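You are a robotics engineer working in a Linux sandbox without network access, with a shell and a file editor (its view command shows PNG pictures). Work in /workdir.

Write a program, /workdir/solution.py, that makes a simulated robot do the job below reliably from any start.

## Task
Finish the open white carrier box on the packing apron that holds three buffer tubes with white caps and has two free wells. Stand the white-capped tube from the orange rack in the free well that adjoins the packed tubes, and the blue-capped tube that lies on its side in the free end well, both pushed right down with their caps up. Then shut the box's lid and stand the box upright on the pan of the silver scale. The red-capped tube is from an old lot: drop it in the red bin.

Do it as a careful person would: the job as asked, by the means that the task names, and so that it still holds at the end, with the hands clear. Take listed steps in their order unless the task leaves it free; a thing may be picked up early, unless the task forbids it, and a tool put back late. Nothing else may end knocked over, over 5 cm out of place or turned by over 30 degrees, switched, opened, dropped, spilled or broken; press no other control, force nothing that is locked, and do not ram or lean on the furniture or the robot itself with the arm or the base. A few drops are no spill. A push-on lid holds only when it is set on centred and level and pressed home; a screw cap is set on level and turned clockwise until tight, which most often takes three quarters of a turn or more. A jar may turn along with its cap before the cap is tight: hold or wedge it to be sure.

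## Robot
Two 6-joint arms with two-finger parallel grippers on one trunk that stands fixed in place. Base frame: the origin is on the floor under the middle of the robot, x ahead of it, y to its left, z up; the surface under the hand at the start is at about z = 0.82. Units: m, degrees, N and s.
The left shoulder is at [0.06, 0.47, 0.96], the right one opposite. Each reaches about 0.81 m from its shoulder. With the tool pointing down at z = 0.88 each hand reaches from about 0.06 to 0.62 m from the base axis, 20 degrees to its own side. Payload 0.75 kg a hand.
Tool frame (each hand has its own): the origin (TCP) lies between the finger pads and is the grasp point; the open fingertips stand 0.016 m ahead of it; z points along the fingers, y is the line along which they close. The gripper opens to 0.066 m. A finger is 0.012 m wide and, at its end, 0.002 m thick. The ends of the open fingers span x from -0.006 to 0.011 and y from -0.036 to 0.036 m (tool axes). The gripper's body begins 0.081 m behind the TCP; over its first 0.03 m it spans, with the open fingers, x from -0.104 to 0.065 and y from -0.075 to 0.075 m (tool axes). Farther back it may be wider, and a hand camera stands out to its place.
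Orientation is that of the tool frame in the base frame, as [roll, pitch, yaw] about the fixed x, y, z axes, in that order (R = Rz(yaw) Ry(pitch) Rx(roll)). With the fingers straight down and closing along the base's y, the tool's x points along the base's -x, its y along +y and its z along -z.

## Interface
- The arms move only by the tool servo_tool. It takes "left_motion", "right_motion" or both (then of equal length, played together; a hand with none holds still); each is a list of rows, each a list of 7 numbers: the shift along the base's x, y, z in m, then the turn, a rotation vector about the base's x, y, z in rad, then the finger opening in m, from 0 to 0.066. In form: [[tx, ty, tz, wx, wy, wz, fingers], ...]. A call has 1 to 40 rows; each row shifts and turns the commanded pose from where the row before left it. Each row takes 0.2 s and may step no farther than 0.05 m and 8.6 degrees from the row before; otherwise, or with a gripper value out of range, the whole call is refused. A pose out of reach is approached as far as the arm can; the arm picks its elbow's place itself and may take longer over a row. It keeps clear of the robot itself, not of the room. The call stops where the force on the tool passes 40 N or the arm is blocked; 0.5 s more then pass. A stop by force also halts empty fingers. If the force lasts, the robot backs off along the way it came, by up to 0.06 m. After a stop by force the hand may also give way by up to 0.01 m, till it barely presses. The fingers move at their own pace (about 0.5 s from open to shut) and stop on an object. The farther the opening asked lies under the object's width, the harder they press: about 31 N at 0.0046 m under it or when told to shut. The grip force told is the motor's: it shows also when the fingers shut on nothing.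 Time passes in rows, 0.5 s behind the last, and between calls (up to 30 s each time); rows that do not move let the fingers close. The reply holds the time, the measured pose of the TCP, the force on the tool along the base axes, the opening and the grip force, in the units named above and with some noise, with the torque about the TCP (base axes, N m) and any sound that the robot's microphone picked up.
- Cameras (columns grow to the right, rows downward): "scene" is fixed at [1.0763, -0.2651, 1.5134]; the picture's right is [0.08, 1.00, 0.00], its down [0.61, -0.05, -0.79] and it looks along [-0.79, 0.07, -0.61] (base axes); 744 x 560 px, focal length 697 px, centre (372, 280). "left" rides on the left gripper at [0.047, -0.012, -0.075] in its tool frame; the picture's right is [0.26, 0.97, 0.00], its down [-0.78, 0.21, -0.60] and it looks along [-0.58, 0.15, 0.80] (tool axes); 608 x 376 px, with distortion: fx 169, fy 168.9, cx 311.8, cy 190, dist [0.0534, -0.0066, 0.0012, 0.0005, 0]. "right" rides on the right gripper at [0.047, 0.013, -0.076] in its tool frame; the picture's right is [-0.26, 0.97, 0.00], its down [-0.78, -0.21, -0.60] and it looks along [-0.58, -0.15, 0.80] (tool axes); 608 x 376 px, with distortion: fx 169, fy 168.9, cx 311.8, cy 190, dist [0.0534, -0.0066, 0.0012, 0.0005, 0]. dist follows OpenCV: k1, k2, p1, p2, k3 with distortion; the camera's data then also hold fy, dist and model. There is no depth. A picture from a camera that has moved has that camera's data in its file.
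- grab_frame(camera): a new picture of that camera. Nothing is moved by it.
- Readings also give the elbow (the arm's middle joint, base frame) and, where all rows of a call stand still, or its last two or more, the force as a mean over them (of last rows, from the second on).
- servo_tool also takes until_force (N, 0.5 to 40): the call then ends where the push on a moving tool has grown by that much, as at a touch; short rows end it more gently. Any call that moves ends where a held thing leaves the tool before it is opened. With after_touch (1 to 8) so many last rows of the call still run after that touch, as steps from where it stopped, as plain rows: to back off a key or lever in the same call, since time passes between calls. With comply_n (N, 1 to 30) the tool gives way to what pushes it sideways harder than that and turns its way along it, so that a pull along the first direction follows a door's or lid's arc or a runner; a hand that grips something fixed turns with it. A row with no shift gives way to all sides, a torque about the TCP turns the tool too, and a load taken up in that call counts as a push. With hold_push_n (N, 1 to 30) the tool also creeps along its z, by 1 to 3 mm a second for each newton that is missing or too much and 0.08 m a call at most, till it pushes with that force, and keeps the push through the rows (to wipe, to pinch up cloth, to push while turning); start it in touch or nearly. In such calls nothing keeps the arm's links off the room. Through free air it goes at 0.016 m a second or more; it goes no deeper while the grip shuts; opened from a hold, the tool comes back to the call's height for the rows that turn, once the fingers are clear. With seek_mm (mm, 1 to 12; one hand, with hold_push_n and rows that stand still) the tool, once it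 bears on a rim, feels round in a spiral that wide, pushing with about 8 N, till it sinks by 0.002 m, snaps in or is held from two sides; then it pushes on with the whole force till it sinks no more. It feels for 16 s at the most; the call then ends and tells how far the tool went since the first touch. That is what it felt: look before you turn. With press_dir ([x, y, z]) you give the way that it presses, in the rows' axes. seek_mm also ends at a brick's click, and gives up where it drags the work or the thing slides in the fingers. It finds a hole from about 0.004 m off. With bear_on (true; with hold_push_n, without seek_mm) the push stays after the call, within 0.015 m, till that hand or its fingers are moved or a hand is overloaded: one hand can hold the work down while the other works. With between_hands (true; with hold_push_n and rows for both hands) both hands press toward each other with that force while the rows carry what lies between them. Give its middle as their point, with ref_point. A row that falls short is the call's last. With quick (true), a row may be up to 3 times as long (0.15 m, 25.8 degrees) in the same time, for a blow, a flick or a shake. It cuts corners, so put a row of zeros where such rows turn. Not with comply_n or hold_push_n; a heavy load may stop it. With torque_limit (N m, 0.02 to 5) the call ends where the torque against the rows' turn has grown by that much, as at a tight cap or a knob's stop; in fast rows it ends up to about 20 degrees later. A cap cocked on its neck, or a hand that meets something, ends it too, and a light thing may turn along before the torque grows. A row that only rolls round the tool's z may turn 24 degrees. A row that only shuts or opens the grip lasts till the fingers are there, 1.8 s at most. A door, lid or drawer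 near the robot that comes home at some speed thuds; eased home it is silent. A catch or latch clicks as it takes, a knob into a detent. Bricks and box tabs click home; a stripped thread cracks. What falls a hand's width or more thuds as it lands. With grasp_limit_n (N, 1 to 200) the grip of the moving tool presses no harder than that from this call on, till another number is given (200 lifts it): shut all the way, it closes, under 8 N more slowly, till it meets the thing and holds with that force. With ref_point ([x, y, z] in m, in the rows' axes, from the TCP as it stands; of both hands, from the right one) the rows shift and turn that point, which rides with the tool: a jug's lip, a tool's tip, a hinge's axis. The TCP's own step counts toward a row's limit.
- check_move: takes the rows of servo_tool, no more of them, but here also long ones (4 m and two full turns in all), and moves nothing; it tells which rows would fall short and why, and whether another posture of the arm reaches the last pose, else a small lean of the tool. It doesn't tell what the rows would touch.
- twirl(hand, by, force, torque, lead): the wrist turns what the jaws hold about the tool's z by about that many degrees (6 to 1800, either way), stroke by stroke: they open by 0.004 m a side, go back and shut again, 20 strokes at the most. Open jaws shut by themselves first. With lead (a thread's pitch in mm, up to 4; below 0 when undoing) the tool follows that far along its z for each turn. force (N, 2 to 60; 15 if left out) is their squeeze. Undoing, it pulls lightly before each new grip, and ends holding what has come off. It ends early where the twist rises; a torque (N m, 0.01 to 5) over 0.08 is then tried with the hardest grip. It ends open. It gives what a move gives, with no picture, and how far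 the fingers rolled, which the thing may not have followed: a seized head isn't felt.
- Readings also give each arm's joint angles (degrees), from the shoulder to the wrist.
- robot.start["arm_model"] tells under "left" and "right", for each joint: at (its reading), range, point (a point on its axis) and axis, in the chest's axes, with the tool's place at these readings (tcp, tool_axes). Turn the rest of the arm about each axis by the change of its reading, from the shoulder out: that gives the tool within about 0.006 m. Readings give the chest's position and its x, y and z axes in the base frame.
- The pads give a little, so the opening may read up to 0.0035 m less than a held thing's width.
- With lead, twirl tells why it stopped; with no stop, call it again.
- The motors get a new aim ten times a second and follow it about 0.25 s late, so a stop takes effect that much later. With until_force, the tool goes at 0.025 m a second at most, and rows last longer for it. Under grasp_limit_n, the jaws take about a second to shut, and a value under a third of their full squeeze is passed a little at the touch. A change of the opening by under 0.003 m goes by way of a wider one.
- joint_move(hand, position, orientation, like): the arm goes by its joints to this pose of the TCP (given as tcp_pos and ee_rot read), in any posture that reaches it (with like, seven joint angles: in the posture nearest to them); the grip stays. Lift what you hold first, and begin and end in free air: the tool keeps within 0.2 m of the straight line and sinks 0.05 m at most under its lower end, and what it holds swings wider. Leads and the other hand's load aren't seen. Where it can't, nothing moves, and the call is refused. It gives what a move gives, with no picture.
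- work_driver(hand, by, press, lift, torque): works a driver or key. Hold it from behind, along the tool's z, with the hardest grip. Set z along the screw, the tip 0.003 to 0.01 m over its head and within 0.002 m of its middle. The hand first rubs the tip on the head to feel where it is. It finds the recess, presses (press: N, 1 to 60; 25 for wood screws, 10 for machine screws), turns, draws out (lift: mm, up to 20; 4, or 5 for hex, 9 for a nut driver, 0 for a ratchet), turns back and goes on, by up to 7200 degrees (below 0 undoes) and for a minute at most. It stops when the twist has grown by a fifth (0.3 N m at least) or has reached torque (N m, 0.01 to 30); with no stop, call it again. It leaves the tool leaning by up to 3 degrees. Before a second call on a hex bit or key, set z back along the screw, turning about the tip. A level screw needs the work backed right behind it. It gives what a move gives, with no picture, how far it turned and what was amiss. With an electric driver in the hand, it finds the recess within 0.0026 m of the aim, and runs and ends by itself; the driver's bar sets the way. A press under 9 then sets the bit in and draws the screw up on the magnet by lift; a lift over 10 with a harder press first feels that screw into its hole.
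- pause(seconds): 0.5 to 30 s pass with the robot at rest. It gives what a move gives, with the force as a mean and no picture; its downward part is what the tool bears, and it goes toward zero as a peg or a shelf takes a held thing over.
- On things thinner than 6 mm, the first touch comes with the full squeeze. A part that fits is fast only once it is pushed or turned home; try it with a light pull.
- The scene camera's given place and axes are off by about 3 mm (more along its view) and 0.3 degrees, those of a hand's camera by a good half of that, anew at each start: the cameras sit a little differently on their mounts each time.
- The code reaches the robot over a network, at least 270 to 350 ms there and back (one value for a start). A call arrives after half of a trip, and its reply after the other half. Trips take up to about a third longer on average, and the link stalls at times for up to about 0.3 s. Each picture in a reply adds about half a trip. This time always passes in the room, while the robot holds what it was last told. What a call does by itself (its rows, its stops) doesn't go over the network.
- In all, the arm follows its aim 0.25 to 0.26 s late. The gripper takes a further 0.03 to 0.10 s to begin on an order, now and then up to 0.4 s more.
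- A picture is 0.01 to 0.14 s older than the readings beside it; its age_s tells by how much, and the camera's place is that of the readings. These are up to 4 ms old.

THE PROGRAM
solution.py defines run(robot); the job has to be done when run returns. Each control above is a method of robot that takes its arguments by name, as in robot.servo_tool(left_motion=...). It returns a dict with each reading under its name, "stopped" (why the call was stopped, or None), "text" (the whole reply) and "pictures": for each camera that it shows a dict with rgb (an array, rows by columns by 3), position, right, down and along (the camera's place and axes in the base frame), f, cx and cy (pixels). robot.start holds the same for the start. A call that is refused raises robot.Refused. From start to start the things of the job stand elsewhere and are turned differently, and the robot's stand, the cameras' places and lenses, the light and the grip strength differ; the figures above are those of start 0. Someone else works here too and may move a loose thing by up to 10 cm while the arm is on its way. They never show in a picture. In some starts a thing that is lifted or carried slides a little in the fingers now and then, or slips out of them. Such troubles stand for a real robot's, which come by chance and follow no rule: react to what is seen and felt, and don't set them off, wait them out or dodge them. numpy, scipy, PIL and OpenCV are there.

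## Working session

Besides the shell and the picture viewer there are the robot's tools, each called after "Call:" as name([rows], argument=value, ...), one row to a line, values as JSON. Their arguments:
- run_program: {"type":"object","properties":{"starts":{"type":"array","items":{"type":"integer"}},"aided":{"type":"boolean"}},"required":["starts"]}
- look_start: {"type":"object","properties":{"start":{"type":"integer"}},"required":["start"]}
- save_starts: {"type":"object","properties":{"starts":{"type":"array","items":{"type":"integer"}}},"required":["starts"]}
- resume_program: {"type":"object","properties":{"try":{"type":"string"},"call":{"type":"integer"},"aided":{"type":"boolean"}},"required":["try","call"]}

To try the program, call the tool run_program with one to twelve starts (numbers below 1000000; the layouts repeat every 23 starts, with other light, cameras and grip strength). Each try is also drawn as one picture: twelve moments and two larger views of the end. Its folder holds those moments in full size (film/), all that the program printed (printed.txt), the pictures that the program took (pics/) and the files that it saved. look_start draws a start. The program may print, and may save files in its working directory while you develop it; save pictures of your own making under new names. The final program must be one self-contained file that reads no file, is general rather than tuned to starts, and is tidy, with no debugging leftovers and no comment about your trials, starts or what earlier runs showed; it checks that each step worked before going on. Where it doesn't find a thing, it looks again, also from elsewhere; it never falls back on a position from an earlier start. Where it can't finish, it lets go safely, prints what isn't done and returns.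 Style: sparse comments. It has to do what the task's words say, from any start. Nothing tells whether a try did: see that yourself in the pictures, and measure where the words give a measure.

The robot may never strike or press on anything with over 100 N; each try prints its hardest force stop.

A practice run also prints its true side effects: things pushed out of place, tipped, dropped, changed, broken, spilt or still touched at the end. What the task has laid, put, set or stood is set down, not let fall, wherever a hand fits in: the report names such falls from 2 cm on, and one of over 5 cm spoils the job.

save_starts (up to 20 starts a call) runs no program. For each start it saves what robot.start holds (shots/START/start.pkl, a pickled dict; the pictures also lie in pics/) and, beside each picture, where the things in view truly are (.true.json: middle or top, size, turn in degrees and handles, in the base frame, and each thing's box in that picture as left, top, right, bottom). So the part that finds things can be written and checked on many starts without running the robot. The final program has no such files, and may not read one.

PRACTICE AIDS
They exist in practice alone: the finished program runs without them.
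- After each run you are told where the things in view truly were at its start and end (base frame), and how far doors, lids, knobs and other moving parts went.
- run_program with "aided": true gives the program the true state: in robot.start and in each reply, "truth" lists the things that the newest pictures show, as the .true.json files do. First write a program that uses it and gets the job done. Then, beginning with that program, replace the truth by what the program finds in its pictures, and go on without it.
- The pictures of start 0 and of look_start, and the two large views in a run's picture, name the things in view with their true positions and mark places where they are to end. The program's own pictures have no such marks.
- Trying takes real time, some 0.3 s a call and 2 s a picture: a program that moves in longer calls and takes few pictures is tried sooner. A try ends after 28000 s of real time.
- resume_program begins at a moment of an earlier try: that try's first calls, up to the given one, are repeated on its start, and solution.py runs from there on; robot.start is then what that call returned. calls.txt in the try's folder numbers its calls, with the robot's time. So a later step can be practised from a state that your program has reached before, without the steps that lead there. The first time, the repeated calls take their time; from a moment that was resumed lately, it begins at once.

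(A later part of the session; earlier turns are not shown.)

```bash
cd /workdir && cat parts/b_zshapes.py parts/c_arm.py
```

```text
# ---------------------------------------------------------------- the things
# The carrier's frame: origin under its middle, x toward the hinge, y toward the packed end.

BENCH = 0.82
THINGS = RACK, SCALE, BIN, BOX, SPARE, WHITE_TUBE, BLUE_TUBE, RED_TUBE = (
    "rack", "scale", "bin", "box", "spare box", "white-capped tube", "blue-capped tube", "red-capped tube")
BOX_X, BOX_Y, BOX_TOP, CARD = 11 * MM, 40 * MM, 51 * MM, 0.6 * MM
PITCH, WELL_FLOOR, WELL_MOUTH = 15 * MM, 2 * MM, 32.5 * MM
LID, FLAP = 22 * MM, 11 * MM
TUBE, CAP, CAP_R, BODY_R = 47 * MM, 9 * MM, 6.5 * MM, 5.25 * MM
STRIPE = (28.7 * MM, 1.8 * MM, 32.8 * MM)


def lid_axes(lid):
    a = np.radians(lid)
    return np.array([-np.cos(a), 0, np.sin(a)]), np.array([-np.sin(a), 0, -np.cos(a)])


def box_plates(lid):
    a, b, h = BOX_X - CARD / 2, BOX_Y - CARD / 2, BOX_TOP
    out, inward = lid_axes(lid)
    hinge = np.array([BOX_X, -b, h])
    return [(np.array([-a, -b, 0]), 2 * b * Y, h * Z), (np.array([a, -b, 0]), 2 * b * Y, h * Z),
            (np.array([-a, -b, 0]), 2 * a * X, h * Z), (np.array([-a, b, 0]), 2 * a * X, h * Z),
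            (hinge, 2 * b * Y, LID * out), (hinge + LID * out, 2 * b * Y, FLAP * inward)]


def cap_rings(tubes):
    return [ring((0, (2 - i) * PITCH, WELL_FLOOR + TUBE), 6.2 * MM, -1, 14) for i in range(tubes)]


def box_shape(tubes, lid=120.0):
    a, b, h, c = BOX_X, BOX_Y, BOX_TOP, CARD
    level, thick, reach = STRIPE
    rim = [segment((c - a, c - b, h), (c - a, b - c, h), -X)]
    rim += [segment((c - a, s * (b - c), h), (a - c, s * (b - c), h), s * Y, step=1.5 * MM) for s in (-1, 1)]
    stripe = [segment((-a, -reach, level + s * thick / 2), (-a, reach, level + s * thick / 2), -s * Z, BLUE, 0.7)
              for s in (-1, 1)]
    stripe += [segment((-a, s * reach, level - thick / 3), (-a, s * reach, level + thick / 3), -s * Y, BLUE, 2.5) for s in (-1, 1)]

    def shape(eye):
        front, back, ends = eye[0] < -a, eye[0] > a, [eye[1] < -b, eye[1] > b]
        parts = (rim + cap_rings(tubes) if lid > 45 else []) + (stripe if eye[0] < -a - 0.25 * norm(eye - level * Z) else [])
        for sx, side in ((-1, front), (1, back)):
            if side:
                parts.append(segment((sx * a, -b, 0), (sx * a, b, 0), weight=0.6))
            for sy, end in zip((-1, 1), ends):
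                if side or end:
                    parts.append(segment((sx * a, sy * b, 0), (sx * a, sy * b, h), weight=0.7))
        for sy, end in zip((-1, 1), ends):
            if end:
                parts.append(segment((-a, sy * b, 0), (a, sy * b, 0), weight=0.6))
        out, _ = lid_axes(lid)
        corners = [np.array([a, s * b, h]) for s in (-1, 1)]
        parts += [segment(p, p + LID * out, weight=0.4) for p in corners]
        parts.append(segment(corners[0] + LID * out, corners[1] + LID * out, weight=0.4))
        if lid <= 45 or back:
            parts.append(segment(*corners, weight=0.4))
        return clear_of_plates(np.vstack(parts), eye, box_plates(lid))

    return shape


FEET = np.array([(x, y, 0) for x in (-14, 14) for y in (-58, 58)]) * MM


def spare_shape(eye):
    """The other box, by the black fixture that it stands in."""
    parts, wall = [segment((-BOX_X, -BOX_Y, BOX_TOP), (-BOX_X, BOX_Y, BOX_TOP), weight=0.5)], 0.021 * Z
    for out, along, inner in ((21.5 * MM * X, 66.5 * MM * Y, BOX_X * X), (66.5 * MM * Y, 21.5 * MM * X, BOX_Y * Y)):
        for s in (-1, 1):
            near = (eye - s * out) @ (s * out) > 0
            middle, side = s * out - 0.006 * Z * near, (BOX_X, BOX_Y, 0) - inner
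            parts.append(segment(middle - along, middle + along, s * out + (eye - middle) * near, step=5 * MM))
            if near:
                parts.append(segment(s * inner + wall - side, s * inner + wall + side, Z, weight=1.5))
    parts.append(segment((0.022, -BOX_Y, 0.07), (0.022, BOX_Y, 0.07), weight=0.3))
    parts += [segment((s * BOX_X, t * BOX_Y, 0.022), (s * BOX_X, t * BOX_Y, BOX_TOP), weight=0.5) for s in (-1, 1) for t in (-1, 1)]
    return clear_of_plates(np.vstack(parts), eye, box_plates(120)[:5])


# A tube's frame: origin in the middle of its cap, z away from its tip. The label's blue band goes only part way round.
TIP, BAND = (CAP / 2 - TUBE) * Z, -28.8 * MM * Z


def tube_shape(channel=None, upright=False):
    """The cap's colour is in the channel; a white cap that stands upright is brightest on top."""
    look = {} if channel is None else {"channel": channel}

    def shape(eye):
        across = unit(eye * (1, 1, 0))
        side, parts = np.cross(Z, across), []
        for radius, low, high, cap in ((BODY_R, TIP, -CAP / 2 * Z, False), (CAP_R, -CAP / 2 * Z, CAP / 2 * Z, True)):
            near = min(radius / norm(eye[:2]), 0.9)
            for s in (-1, 1):
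                out = radius * (near * across + s * np.sqrt(1 - near ** 2) * side)
                parts.append(segment(out + low, out + high, -out if cap and look else None,
                                     step=(1.2 if cap else 2) * MM, **(look if cap else {})))
        lit = upright and not look and unit(eye)[2] > 0.25
        for radius, level, up, cap in ((BODY_R, TIP[2], -1, False), (CAP_R, -CAP / 2, -1, True), (CAP_R, CAP / 2, 1, True)):
            if lit and up > 0:
                parts.append(ring(level * Z, 6.2 * MM, -1, 24))
                continue
            rows = ring(level * Z, radius, n=24, **(look if cap else {}))
            rows[:, 6:9] = -up * Z * bool(cap and look)
            far = (eye[2] - level) * up > 0 and (up > 0 or not cap)
            parts.append(rows[rows[:, :3] @ across / radius * (-1 if far else 1) > 0.3])
        for s in (-1, 1):
            rows = ring(BAND + s * 1.1 * MM * Z, BODY_R, n=24, channel=BLUE, due=0.25)
            rows[:, 6:9] = -s * Z
            parts.append(rows[rows[:, :3] @ across > 0.4 * BODY_R])
        return np.vstack(parts)

    return shape


RACK_X, RACK_Y, RACK_TOP = 68 * MM, 29 * MM, 22 * MM
RACK_HOLES = np.array([(26 * MM * i, 13 * MM * j, RACK_TOP) for i in range(-2, 3) for j in (-1, 1)])


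def rack_shape(eye):
    parts = [ring(hole, 6.3 * MM, 1, 8, weight=0.7) for hole in RACK_HOLES]
    for out, along in ((RACK_X * X, RACK_Y * Y), (RACK_Y * Y, RACK_X * X)):
        for out in (out, -out):
            level = 0 * Z if (eye - out) @ out > 0 else RACK_TOP * Z
            parts.append(segment(out - along + level, out + along + level, -out - (eye - level) * (level[2] == 0),
                                 ORANGE, step=5 * MM))
    return np.vstack(parts)


# The scale's frame: x away from its display.
SCALE_X, SCALE_Y, SCALE_TOP, PAN = 77 * MM, 69.5 * MM, 18 * MM, np.array([18, 0, 18]) * MM


def scale_shape(eye):
    r, up = 19 * MM, SCALE_TOP * Z
    parts = [ring(up + np.array([-58, -45, 2]) * MM, 9 * MM, 1, 12)]
    for s in (-1, 1):
        parts += [segment(up + (r - SCALE_X, s * SCALE_Y, 0), up + (SCALE_X - r, s * SCALE_Y, 0), step=6 * MM),
                  segment(up + (s * SCALE_X, r - SCALE_Y, 0), up + (s * SCALE_X, SCALE_Y - r, 0), step=6 * MM),
                  segment(up + (-0.058 + s * 0.012, -0.03, 0), up + (-0.058 + s * 0.012, 0.03, 0), step=6 * MM),
                  segment(up + (-0.07, s * 0.03, 0), up + (-0.046, s * 0.03, 0), step=6 * MM)]
        for t in (-1, 1):
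            arc = ring(up + (s * (SCALE_X - r), t * (SCALE_Y - r), 0), r, n=20)
            parts.append(arc[(s * arc[:, 4] > 0.1) & (-t * arc[:, 3] > 0.1)])
    return np.vstack(parts)


# The bin's frame: y away from its low end.
BIN_CORNERS = np.array([(i * x, j * y, z) for x, y, z in ((46, 65, 0), (48.5, 67.5, 68)) for i in (-1, 1) for j in (-1, 1)]) * MM


def bin_shape(eye):
    middle = BIN_CORNERS.mean(0)
    sight = (BIN_CORNERS - eye) @ aligning(Z, middle - eye)
    outline = BIN_CORNERS[cv2.convexHull((sight[:, :2] / sight[:, 2:]).astype(np.float32), returnPoints=False)[:, 0]]
    return np.vstack([segment(a, b, 2 * middle - a - b, RED, step=7 * MM) for a, b in zip(outline, np.roll(outline, 1, 0))
                      if min(a[2], b[2]) == 0 or max(a[1], b[1]) > 0])


# Sections of a finger, from its tip back: the tool's z, the least and the greatest x, the thickness.
FINGER = np.array([[16, -2, 8.5, 2], [-20, -10, 19, 12], [-52, -17, 30, 19], [-60, -16, 26, 19]]) * MM


def finger_corners(width, side):
    return np.array([(x, side * (width / 2 + t), z) for z, low, high, thick in FINGER for x in (low, high) for t in (0, thick)])


def finger_points(width):
    points = []
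    for z in np.linspace(FINGER[0, 0], -0.08, 13):
        low, high, thick = (np.interp(-z, -FINGER[:, 0], column) for column in FINGER.T[1:])
        across = np.linspace(low, high, int((high - low) / 0.009) + 2)
        points += [(x, side * (width / 2 + t), z) for x in across for side in (-1, 1) for t in (0, thick)]
    return np.array(points)


def finger_shape(width):
    parts = []
    for s in (-1, 1):
        low, high, low_back, high_back = np.array(
            [(-1.3, 0, 16), (8.3, 0, 16), (-11.1, 2.4 * s, -14), (14.4, 13.6 * s, -14)]) * MM + s * width / 2 * Y
        parts += [segment(low, high, Z - s * Y, step=1.4 * MM), segment(low, low_back, -X - s * Y, step=3.2 * MM),
                  segment(high, high_back, X, step=3.2 * MM)]
    return lambda eye: np.vstack(parts)


def block_points(low, high, step=0.02):
    axes = [np.linspace(a, b, int((b - a) / step) + 2) for a, b in zip(low, high)]
    return np.stack(np.meshgrid(*axes), -1).reshape(-1, 3)


HAND_PARTS = [block_points(np.array(low) * MM, np.array(high) * MM) for low, high in (
    ((-22, -75, -125), (30, 75, -81)), ((35, -24, -100), (65, 24, -75)),
    ((-104, -23, -125), (-25, 23, -81)), ((-35, -35, -235), (35, 35, -130)))]
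HAND_BODY = np.vstack(HAND_PARTS)


# ---------------------------------------------------------------- arms

JOINTS = [0, 1, 3, 4, 5, 6]
OPEN = 0.066


class Chain:
    """Forward and inverse kinematics of one arm."""

    def __init__(self, start, side):
        model, chest = start["arm_model"][side], np.array(start["chest position"])
        self.at = np.radians(model["at"])[JOINTS]
        self.low, self.high = np.radians(model["range"])[JOINTS].T
        self.points = np.array(model["point"])[JOINTS] + chest
        self.axes = unit(np.array(model["axis"])[JOINTS])
        self.tool = Pose(model["tcp"] + chest, Rotation.from_matrix(np.array(model["tool_axes"]).T).as_matrix())
        self.shoulder, self.wrist = self.points[1], self.tool.inv @ self.points[4]
        self.stretch = norm(self.points[2] - self.shoulder) + norm(self.points[4] - self.points[2])

    def links(self, q):
        R, t, axes, points = np.eye(3), np.zeros(3), [], []
        for axis, point, change in zip(self.axes, self.points, q - self.at):
            axes.append(R @ axis)
            points.append(R @ point + t)
            step = turn(axis * change)
            R, t = R @ step, t + R @ (point - step @ point)
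        return Pose(t, R) @ self.tool, np.array(axes), np.array(points)

    def jacobian(self, q):
        now, axes, points = self.links(q)
        return np.vstack([np.cross(axes, now.p - points).T, axes.T])

    def forward(self, q):
        return self.links(q)[0]

    def inverse(self, goal, q, steps=40):
        """Joint angles near q for a pose, or None."""
        for _ in range(steps):
            now, axes, points = self.links(q)
            miss = np.r_[goal.p - now.p, 0.3 * rotvec(goal.R @ now.R.T)]
            if norm(miss) < 2e-6:
                return q
            J = np.vstack([np.cross(axes, now.p - points).T, 0.3 * axes.T])
            d = np.linalg.solve(J.T @ J + (1e-7 + 0.02 * miss @ miss) * np.eye(6), J.T @ miss)
            q = q + d * min(1.0, 0.5 / np.abs(d).max())
        return q if norm(miss) < 2e-4 else None

    def solve(self, goal):
        """Joint angles for a pose with the elbow up and the wrist unflipped, or None."""
        wrist = goal @ self.wrist - self.shoulder
        if not 0.2 < norm(wrist) < self.stretch:
            return None
        q = np.radians([0, 25, 70, 0, 60, 0])
        q[0] = self.at[0] + np.radians(wrap(heading(wrist) - heading(self.points[4] - self.shoulder)))
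        twist = self.forward(q).R.T @ goal.R
        q[5] = np.arctan2(twist[1, 0] - twist[0, 1], twist[0, 0] + twist[1, 1])
        q = self.inverse(goal, q)
        if q is None:
            return None
        if np.sin(q[4]) < 0:
            q = q * (1, 1, 1, 1, -1, 1) + (0, 0, 0, np.pi, 0, np.pi)
        q = np.radians(wrap(np.degrees(q)))
        return q if self.strain(q) < np.inf else None

    def strain(self, q):
        """How near the joints are to their ends, to full stretch and to a straight wrist."""
        spare = np.degrees(np.r_[q - self.low, self.high - q, 2.4 - abs(q[3]), q[4], q[2]])
        least, plenty = np.r_[[4] * 13, 10, 32], np.r_[[20] * 13, 28, 68]
        cost = np.r_[[1] * 14, 5] @ np.maximum((plenty - spare) / (plenty - least), 0) ** 2
        return cost if (spare > least).all() else np.inf


class Play:
    """Learns by how much each joint's command must lead it: friction, sag and a drifting rest.

    The last six states are the error in the commanded pose that the program keeps track of."""

    def __init__(self):
        self.state = np.radians(np.r_[0.2, 1.05, 0.45, 0.22, 0.22, 0.25, 0, 2.4, 0.8, 2, 1.5, 0, np.zeros(12)])
        self.cov = np.diag(np.radians(np.r_[0.08, 0.25, 0.15, 0.1, 0.1, 0.12, 0, 0.8, 0.8, 1.5, 1.5, 0, [0.1] * 6, [0] * 6]) ** 2)
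        self.doubt_command(0.01, 1.5)

    def doubt_command(self, shift, degrees):
        self.cov[18:, :] = self.cov[:, 18:] = 0
        self.cov[18:, 18:] = spread(shift, degrees)

    def lead(self, J, way):
        return self.state[:6] * way + self.state[6:12] * J[2] + self.state[12:18]

    def learn(self, J, R, lag, way, travel):
        self.cov[12:18, 12:18] += np.diag(np.radians(0.02 + 0.004 * np.degrees(travel) * np.ones(6)) ** 2)
        inverse = J.T @ np.linalg.inv(J @ J.T + 1e-5 * np.eye(6))
        H = np.hstack([np.diag(way), np.diag(J[2]), np.eye(6), inverse[:, :3], inverse[:, 3:] @ R])
        noise = np.diag(np.where(way == 0, self.state[:6], 0) ** 2 + np.radians(0.05) ** 2)
        noise = noise + inverse @ spread(0.5 * MM, 0.14) @ inverse.T
        gain = self.cov @ H.T @ np.linalg.inv(H @ self.cov @ H.T + noise)
        self.state += gain @ (lag - self.lead(J, way))
        self.cov -= gain @ H @ self.cov
        self.state[:6] = np.maximum(self.state[:6], np.radians(0.03))
        error, self.state[18:] = self.state[18:].copy(), 0
        return error


class Arm:
    """Goals are true poses of the tool; joint angles are always those that the motors read."""

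    def __init__(self, rig, side):
        self.rig, self.world, self.side, self.camera = rig, rig.world, side, side + " camera"
        self.chain, self.play, self.opening = Chain(rig.state, side), Play(), OPEN
        self.q = np.radians(self.value("joint angles"))[JOINTS]
        self.world.add_arm(self)
        self.sense()
        self.mount = self.chain.forward(self.q).inv @ View(rig.state["pictures"][side]).pose
        self.world.put(self.camera, self.mount, spread([0.0012, 0.0012, 0.0018], 0.2), side)
        self.command = self.chain.forward(self.q)
        self.learn(self.q, np.zeros(6), 0.0)

    def value(self, name):
        return np.array(self.rig.state[f"{self.side}_{name}"])

    @property
    def tool(self):
        return self.world.pose(self.side)

    @property
    def width(self):
        return float(self.value("grip_width"))

    @property
    def load(self):
        return next((name for name in THINGS if self.world.parent.get(name) == self.side), None)

    def sense(self):
        """Takes the joint angles from the last reply, refined by the finer reading of the tool's place."""
        coarse = np.radians(self.value("joint angles"))[JOINTS]
        J, miss = self.chain.jacobian(coarse)[:3], self.value("tcp_pos") - self.chain.forward(coarse).p
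        q = coarse + J.T @ np.linalg.solve(J @ J.T + 1e-3 * np.eye(3), miss)
        self.world.loosen(self.side, q - self.q)
        self.q = q

    def tool_at(self, q):
        return self.chain.forward(q + self.world.offsets(self.side, q)) @ self.world.value[self.side]

    def joints(self, goal, near=None):
        goal = goal @ self.world.value[self.side].inv
        q = self.chain.solve(goal) if near is None else self.chain.inverse(goal, near + self.world.offsets(self.side, near))
        return None if q is None else q - self.world.offsets(self.side, q - self.world.offsets(self.side, q))

    def send(self, poses, opening=None, **options):
        if opening is not None:
            self.opening = float(np.clip(opening, 0.0, OPEN))
        rows = []
        for pose in poses:
            d, w = pose.p - self.command.p, rotvec(pose.R @ self.command.R.T)
            n = int(max(norm(d) / 0.049, np.degrees(norm(w)) / 8.4)) + 1
            rows += [[*map(float, np.r_[d, w] / n), self.opening]] * n
            self.command = pose
        for i in range(0, len(rows), 40):
            self.rig.state = self.rig.robot.servo_tool(**{f"{self.side}_motion": rows[i:i + 40]}, **options)
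            for arm in self.rig.arms.values():
                arm.sense()
            if self.rig.state["stopped"]:
                STOP(self)
                self.command = self.chain.forward(self.q)
                self.play.doubt_command(0.4 * MM, 0.1)
                break
        if self.load and self.opening == 0 and self.width < 0.005:
            raise Lost(self.release(spread(0.03, 20)))
        return not self.rig.state["stopped"]

    def release(self, cov):
        """Notes that the hand no longer holds its load."""
        name = self.load
        self.world.attach(name, None, cov)
        return name

    def learn(self, aim, way, travel):
        error = self.play.learn(self.chain.jacobian(self.q), self.command.R, aim - self.q, way, travel)
        self.command = Pose(self.command.p - error[:3], self.command.R @ turn(-error[3:]))

    def follow(self, path, opening=None, free=True, **options):
        """Runs through joint angles, each command leading by the joint's play; at the end it lets the joints rest."""
        start = before = self.q
        aims, way = [], np.zeros(6)
        for q in path:
            J = self.chain.jacobian(q)
            moving = np.abs(q - before) > np.radians(0.025)
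            way = np.where(moving, np.sign(q - before), way)
            if not aims:
                aims.append(before + self.play.lead(J, 0.7 * way))
            aims.append(q + self.play.lead(J, way))
            before = np.where(moving, q, before)
        aim = aims[-1]
        aims += [aim] * 2 + [q + self.play.lead(J, 0.15 * way)] * free
        done = self.send([self.chain.forward(q) for q in aims], opening, **options)
        if done and free:
            went = self.q - start
            sure = (np.abs(went) > np.radians(0.12)) & ((np.sign(went) == way) | (np.abs(went) > 0.05))
            self.learn(np.where(sure, aim, aims[-1]), np.where(sure, way, 0), np.abs(went).max())
        return done

    def line(self, goal, step=0.02, begin=None):
        """Joint angles along the straight way to a pose, or None."""
        q = self.q if begin is None else begin
        begin, path = self.tool_at(q), []
        d = goal.minus(begin)
        n = int(max(norm(d[:3]) / step, np.degrees(norm(d[3:])) / 6)) + 1
        for i in range(1, n + 1):
            q = self.joints(begin.toward(goal, i / n), q)
            if q is None or (q < self.chain.low).any() or (q > self.chain.high).any():
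                return None
            path.append(q)
        return path

    def sweep(self, begin, goal):
        """Joint angles along the straight way in joint space."""
        poses = [self.chain.forward(begin + (goal - begin) * s) for s in np.linspace(0, 1, 9)]
        steps = np.array([b.minus(a) for a, b in zip(poses, poses[1:])])
        n = int(8 * max(np.linalg.norm(steps[:, :3], axis=1).max() / 0.03,
                        np.degrees(np.linalg.norm(steps[:, 3:], axis=1).max()) / 7.5,
                        np.degrees(np.abs(goal - begin).max()) / 80)) + 1
        return [begin + (goal - begin) * i / n for i in range(1, n + 1)]

    def move(self, goal, step=0.02, **options):
        path = self.line(goal, step)
        if path is None:
            raise Unreachable(f"the {self.side} arm does not reach")
        return self.follow(path, **options)

    def settle(self, goal, within, tries=4, point=(0, 0, 0)):
        """Moves until a point of the tool is where the goal has it, within so much along each base axis."""
        for _ in range(tries):
            miss = self.tool @ point - goal @ point
            MISS(self, miss)
            if (np.abs(miss) < within).all():
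                return True
            self.move(goal, 0.008)
        return bool((np.abs(self.tool @ point - goal @ point) < within).all())

    def grip(self, opening, **options):
        self.send([self.command] * 3, opening, **options)
        return self.width
```

```bash
cd /workdir && cat parts/d_world.py parts/e_rig.py
```

```text
# ---------------------------------------------------------------- where everything is

SLACK = np.radians([0.08, 0.12, 0.12, 0.4, 0.35, 0.3])


class World:
    """A Kalman filter over a tree of frames: the things, the cameras and the errors in the arms' readings."""

    def __init__(self):
        self.value, self.parent, self.arms, self.stale, self.cov = {}, {}, {}, set(), np.zeros((0, 0))

    def slot(self, name):
        first = 6 * list(self.value).index(name)
        return slice(first, first + 6)

    def put(self, name, value, cov, parent=None):
        if name not in self.value:
            self.cov = np.pad(self.cov, (0, 6))
        self.value[name], self.parent[name] = value, parent
        self.stale.discard(name)
        own = self.slot(name)
        self.cov[own, :] = self.cov[:, own] = 0
        self.cov[own, own] = cov

    def saved(self):
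        return dict(self.value), self.cov.copy()

    def restore(self, saved):
        self.value, self.cov = dict(saved[0]), saved[1].copy()

    def forget(self, name):
        self.stale.add(name)

    def knows(self, name):
        return name is None or (name in self.value and name not in self.stale and self.knows(self.parent[name]))

    def add_arm(self, arm):
        self.arms[arm.side] = arm
        for part, size in (("zero", np.radians([1.2, 1, 1, 3, 2.5, 3])), ("slack", SLACK),
                           ("sag", np.radians([0.01, 1.5, 1.5, 4, 4, 0.01]))):
            self.put((arm.side, part), np.zeros(6), np.diag(size ** 2))
        self.put(arm.side, Pose(), spread(0.001, 0.2))

    def loosen(self, side, turned):
        own, kept = self.slot((side, "slack")), np.exp(-np.abs(turned) / 0.25)
        self.value[side, "slack"] *= kept
        self.cov[own, :] *= kept[:, None]
        self.cov[:, own] *= kept
        self.cov[own, own] += np.diag((1 - kept ** 2) * SLACK ** 2)

    def blur(self, name, cov):
        self.cov[self.slot(name), self.slot(name)] += cov

    def offsets(self, side, q):
        lever = self.arms[side].chain.jacobian(q)[2]
        return self.value[side, "zero"] + self.value[side, "slack"] + self.value[side, "sag"] * lever

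    def place(self, name):
        """A frame's pose, and how it depends on the states."""
        H = np.zeros((6, len(self.cov)))
        if name is None:
            return Pose(), H
        if name in self.arms:
            chain, q = self.arms[name].chain, self.arms[name].q
            base, J = chain.forward(q + self.offsets(name, q)), chain.jacobian(q)
            motion = np.vstack([base.R.T @ J[:3], base.R.T @ J[3:]])
            for part, lever in (("zero", 1), ("slack", 1), ("sag", J[2])):
                H[:, self.slot((name, part))] = motion * lever
        else:
            base, H = self.place(self.parent[name])
        pose = base @ self.value[name]
        H = carrier(base, pose) @ H
        H[:, self.slot(name)] += np.eye(6)
        return pose, H

    def pose(self, name):
        return self.place(name)[0]

    def between(self, name, other):
        """A frame's pose in another one, and how it depends on the states."""
        (pose, H), (base, G) = self.place(name), self.place(other)
        return base.inv @ pose, H - carrier(base, pose) @ G

    def doubt(self, name, other=None):
        H = self.between(name, other)[1]
        return H @ self.cov @ H.T

    def attach(self, name, parent, cov):
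        """Lets a frame ride on another one from now on."""
        (pose, H), own = self.between(name, parent), self.slot(name)
        change = np.eye(len(self.cov))
        change[own] = H
        self.value[name], self.parent[name], self.cov = pose, parent, change @ self.cov @ change.T
        self.blur(name, cov)

    def revise(self, H, before, shift, after):
        """Takes in that H times the states, known with covariance `before`, is off by `shift`."""
        gain = self.cov @ H.T @ np.linalg.inv(before)
        self.cov = self.cov - gain @ (before - after) @ gain.T
        self.cov = (self.cov + self.cov.T) / 2
        for name, d in zip(list(self.value), (gain @ shift).reshape(-1, 6)):
            value = self.value[name]
            self.value[name] = value.nudged(d) if isinstance(value, Pose) else value + d


# ---------------------------------------------------------------- the robot among the things

SIDES = ("left", "right")
PARKED = np.radians([-5, -50, 120, 0, 90, 0])
NEAR_SIDE, HEADROOM = 0.51, 0.1  # beyond the near side stand fixtures that are not all known
CAPS = {WHITE_TUBE: None, BLUE_TUBE: BLUE, RED_TUBE: RED}
BLOCKS = {BOX: [((-BOX_X, -BOX_Y, 0), (BOX_X, BOX_Y, BOX_TOP))],
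          "lid": [((0.016, -BOX_Y, 0.056), (0.023, BOX_Y, 0.072)), ((0.0125, -BOX_Y, 0.072), (0.02, BOX_Y, 0.076))],
          SPARE: [((-0.022, -0.067, -0.006), (0.022, 0.067, 0)), ((-0.023, -0.047, 0), (0.023, 0.047, 0.076))],
          RACK: [((-RACK_X, -RACK_Y, 0), (RACK_X, RACK_Y, RACK_TOP))],
          SCALE: [((-x, -y, 0), (x, y, SCALE_TOP)) for x, y in ((SCALE_X, 0.058), (0.072, 0.065), (0.065, SCALE_Y))],
          BIN: [((-0.052, -0.072, 0), (0.052, 0.072, 0.07))],
          **{tube: [((-CAP_R, -CAP_R, TIP[2]), (CAP_R, CAP_R, CAP / 2))] for tube in CAPS}}


def cheapest(options, what, most=12):
    cost, *choice = min(options, key=lambda option: option[0], default=(np.inf,))
    PLAN(what, cost, choice)
    if not cost < most:
        raise Unreachable(f"no way to {what}")
    return choice


class Rig:
    def __init__(self, robot):
        self.robot, self.state, self.world, self.lid = robot, robot.start, World(), 120.0
        self.arms = {side: Arm(self, side) for side in SIDES}
        self.world.put("scene camera", View(robot.start["pictures"]["scene"]).pose, spread([0.003, 0.003, 0.005], 0.3))

    def other(self, arm):
        return self.arms[SIDES[arm.side == "left"]]

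    def look(self, source, picture=None):
        view = View(picture or self.robot.grab_frame(camera=source)["pictures"][source])
        if source in self.arms:
            self.world.loosen(source, np.full(6, 0.015))
        view.camera = source + " camera"
        view.pose, view.unmasked = self.world.pose(view.camera), view.free.copy()
        for arm in self.arms.values():
            parts = [arm.tool @ finger_corners(arm.width, side) for side in (-1, 1)]
            if arm.side != source:
                joints, thick = arm.chain.links(arm.q)[2], 0.04 * np.vstack([np.eye(3), -np.eye(3)])
                parts += [arm.tool @ part for part in HAND_PARTS]
                parts += [np.vstack([joints[a] + thick, joints[b] + thick]) for a, b in ((1, 2), (2, 4))]
            for points in parts:
                points = points[(view.pose.inv @ points)[:, 2] > 0.01]
                if len(points) > 2:
                    cover(view.free, view.project(points), 0, 2)
        return view

    def match(self, view, name, shape, loose=0.0, noise=(0.25 * MM, 0.4), begin=None):
        """Fits a thing's shape in a view, as far as the world and a further covariance let it move."""
        view.pose = self.world.pose(view.camera)
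        prior, H = self.world.pose(name), self.world.between(name, view.camera)[1]
        cov = H @ self.world.cov @ H.T + spread(*noise) + loose
        if begin:
            found = fit(shape, [view], prior, cov, begin, (3, 2, 1.5, 1.5))
        else:
            rows = in_picture(view, prior, shape(prior.inv @ view.pose.p))[0][::5]
            J = pixel_jacobian(view, prior, rows[:, :3]).reshape(-1, 6)
            play = np.sqrt((J @ cov * J).sum() / max(len(rows), 1))
            found = search(shape, [view], prior, cov, int(np.clip(150 * play ** 2, 400, 20000)), 2 + int(min(play, 8) / 2))
        found.loose, found.revision = loose, (H, cov, found.pose.minus(prior), found.cov)
        return found

    def observe(self, view, name, shape, least, wider=(), **options):
        """Lets the world learn from a view of a thing, which may have moved by one of the wider covariances.

        Gives the fit's merit beyond the least that is accepted, or 0."""
        found = self.match(view, name, shape, **options)
        for loose in wider:
            if found.merit < least + 0.2:
                moved = self.match(view, name, shape, loose, **options)
                found = moved if moved.merit > found.merit + 0.025 else found
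        TRACE(self, view, name, shape, found, least)
        if found.merit > least:
            self.world.blur(name, found.loose)
            self.world.revise(*found.revision)
        return max(found.merit - least, 0)

    def calibrate(self, arm, view):
        view.free, masked = view.unmasked, view.free
        self.observe(view, arm.side, finger_shape(arm.width), 0.55, noise=(0.4 * MM, 0.05))
        view.free, view._slopes = masked, {}

    def body(self, arm, q):
        """Points on the hand and the arm behind the fingers, with their radii."""
        joints = arm.chain.links(q)[2]
        limbs = np.vstack([np.linspace(joints[1], joints[2], 6), np.linspace(joints[2], joints[4], 9)])
        return np.vstack([arm.tool_at(q) @ HAND_BODY, limbs]), np.r_[np.zeros(len(HAND_BODY)), np.full(15, 0.045)]

    def surroundings(self, arm, skip=(), others=(), depth=np.inf):
        """A function that gives the distance of points from the bench, the things and the other arm's postures."""
        blocks = [(self.world.pose(name).inv, *np.array(block)) for name in THINGS
                  if self.world.knows(name) and name not in skip and name != arm.load
                  for block in BLOCKS[name] + BLOCKS["lid"] * (name == BOX and self.lid > 45)]
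        other, trees = self.other(arm), []
        for q in others:
            points, radii = self.body(other, q)
            tree = cKDTree(np.vstack([points, other.tool_at(q) @ self.tips(other)]))
            trees.append((tree, np.pad(radii, (0, tree.n - len(radii)))))

        def distance(points, bench=BENCH):
            gaps = [points[:, 2] - bench, np.hypot(*points[:, :2].T) - 0.05, depth - points[:, 0]]
            for tree, radii in trees:
                apart, nearest = tree.query(points)
                gaps.append(apart - radii[nearest] - 0.012)
            for inverse, low, high in blocks:
                d = np.abs(inverse @ points - (low + high) / 2) - (high - low) / 2
                gaps.append(np.linalg.norm(np.maximum(d, 0), axis=1) + np.minimum(d.max(1), 0))
            return np.min(gaps, 0)

        return distance

    def tips(self, arm, width=None):
        """Points on the fingers and on what they hold, in the tool's frame."""
        held = [self.world.value[arm.load] @ block_points(*BLOCKS[arm.load][0])] if arm.load else []
        return np.vstack([finger_points(arm.width if width is None else width), *held])

    def room(self, arm, q, distance, tips, bench=BENCH):
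        """Clearance of the hand's body and of its tips."""
        points, radii = self.body(arm, q)
        return (distance(points) - radii).min(), distance(arm.tool_at(q) @ tips, bench).min()

    def cost(self, arm, goal, distance, tips, gap):
        """How awkward a pose is, with the fingers wanted a gap away from everything but the bench."""
        q = arm.joints(goal)
        if q is None:
            return np.inf
        body, tip = self.room(arm, q, distance, tips, 0.0)
        return arm.chain.strain(q) + np.exp((0.012 - body) / 0.008) + np.exp((gap - tip) / 0.002)

    def park(self, arm):
        if np.abs(arm.q - PARKED).max() > 0.1:
            self.travel(arm, PARKED)

    def park_both(self):
        for arm in sorted(self.arms.values(), key=lambda arm: -arm.tool.p[2]):
            self.park(arm)

    def travel(self, arm, goal, opening=None, clear=0.04):
        """Goes to a pose or to joint angles, and back again if it is stopped on the way."""
        goal = arm.joints(goal) if isinstance(goal, Pose) else goal
        if goal is None:
            raise Unreachable(f"the {arm.side} arm does not reach")
        path = [arm.q] + self.route(arm, goal, opening, clear)
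        if not arm.follow(path[1:], opening):
            arm.grip(arm.opening)  # shows whether a load has slipped out here
            reached = np.argmin([norm(q - arm.q) for q in path])
            arm.follow(path[max(reached - 1, 0)::-1])
            raise Failed(f"the {arm.side} arm was stopped on its way")

    def route(self, arm, goal, opening, clear):
        """The lowest way to joint angles that keeps clear of everything."""
        distance, tips = self.surroundings(arm, others=[self.other(arm).q]), self.tips(arm, opening)
        ends = [min(self.room(arm, q, distance, tips)) for q in (arm.q, goal)]
        best, least = (-np.inf, None), []
        for points in (arm.tool @ tips, arm.tool_at(goal) @ tips):
            least.append((BENCH + HEADROOM - points[:, 2].min()) * (points[:, 0].max() > NEAR_SIDE))
        for lift in (0, 0.02, 0.04, 0.065, 0.1, 0.15, 0.22):
            stops = [arm.q, self.raised(arm, arm.q, max(lift, least[0])), self.raised(arm, goal, max(lift, least[1])), goal]
            path = [q for a, b in zip(stops, stops[1:]) if np.abs(a - b).max() > 1e-4 for q in arm.sweep(a, b)] or [goal]
            places = np.array([arm.chain.forward(q).p for q in [arm.q] + path])
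            gone = np.cumsum(np.linalg.norm(np.diff(places, axis=0), axis=1))
            wanted = np.minimum(np.minimum(ends[0] + 0.25 * gone, ends[1] + 0.25 * (gone[-1] - gone)) - 0.004, clear)
            spare = min(min(self.room(arm, q, distance, tips)) - w for q, w in zip(path, wanted))
            best = max(best, (spare, path), key=lambda pair: pair[0])
            if spare > 0:
                break
        ROUTE(arm, lift, best[0], ends)
        if best[0] < -0.75 * clear:
            raise Unreachable(f"no clear way for the {arm.side} arm")
        return best[1]

    @staticmethod
    def raised(arm, q, height):
        """The hand straight above where it is at q, or else lifted from the shoulder."""
        above = arm.joints(arm.tool_at(q).shifted(height * Z), q)
        if above is None or arm.chain.strain(above) > 0.3 + arm.chain.strain(q):
            above = q + np.eye(6)[1] * height / arm.chain.jacobian(q)[2, 1]
        return above
```

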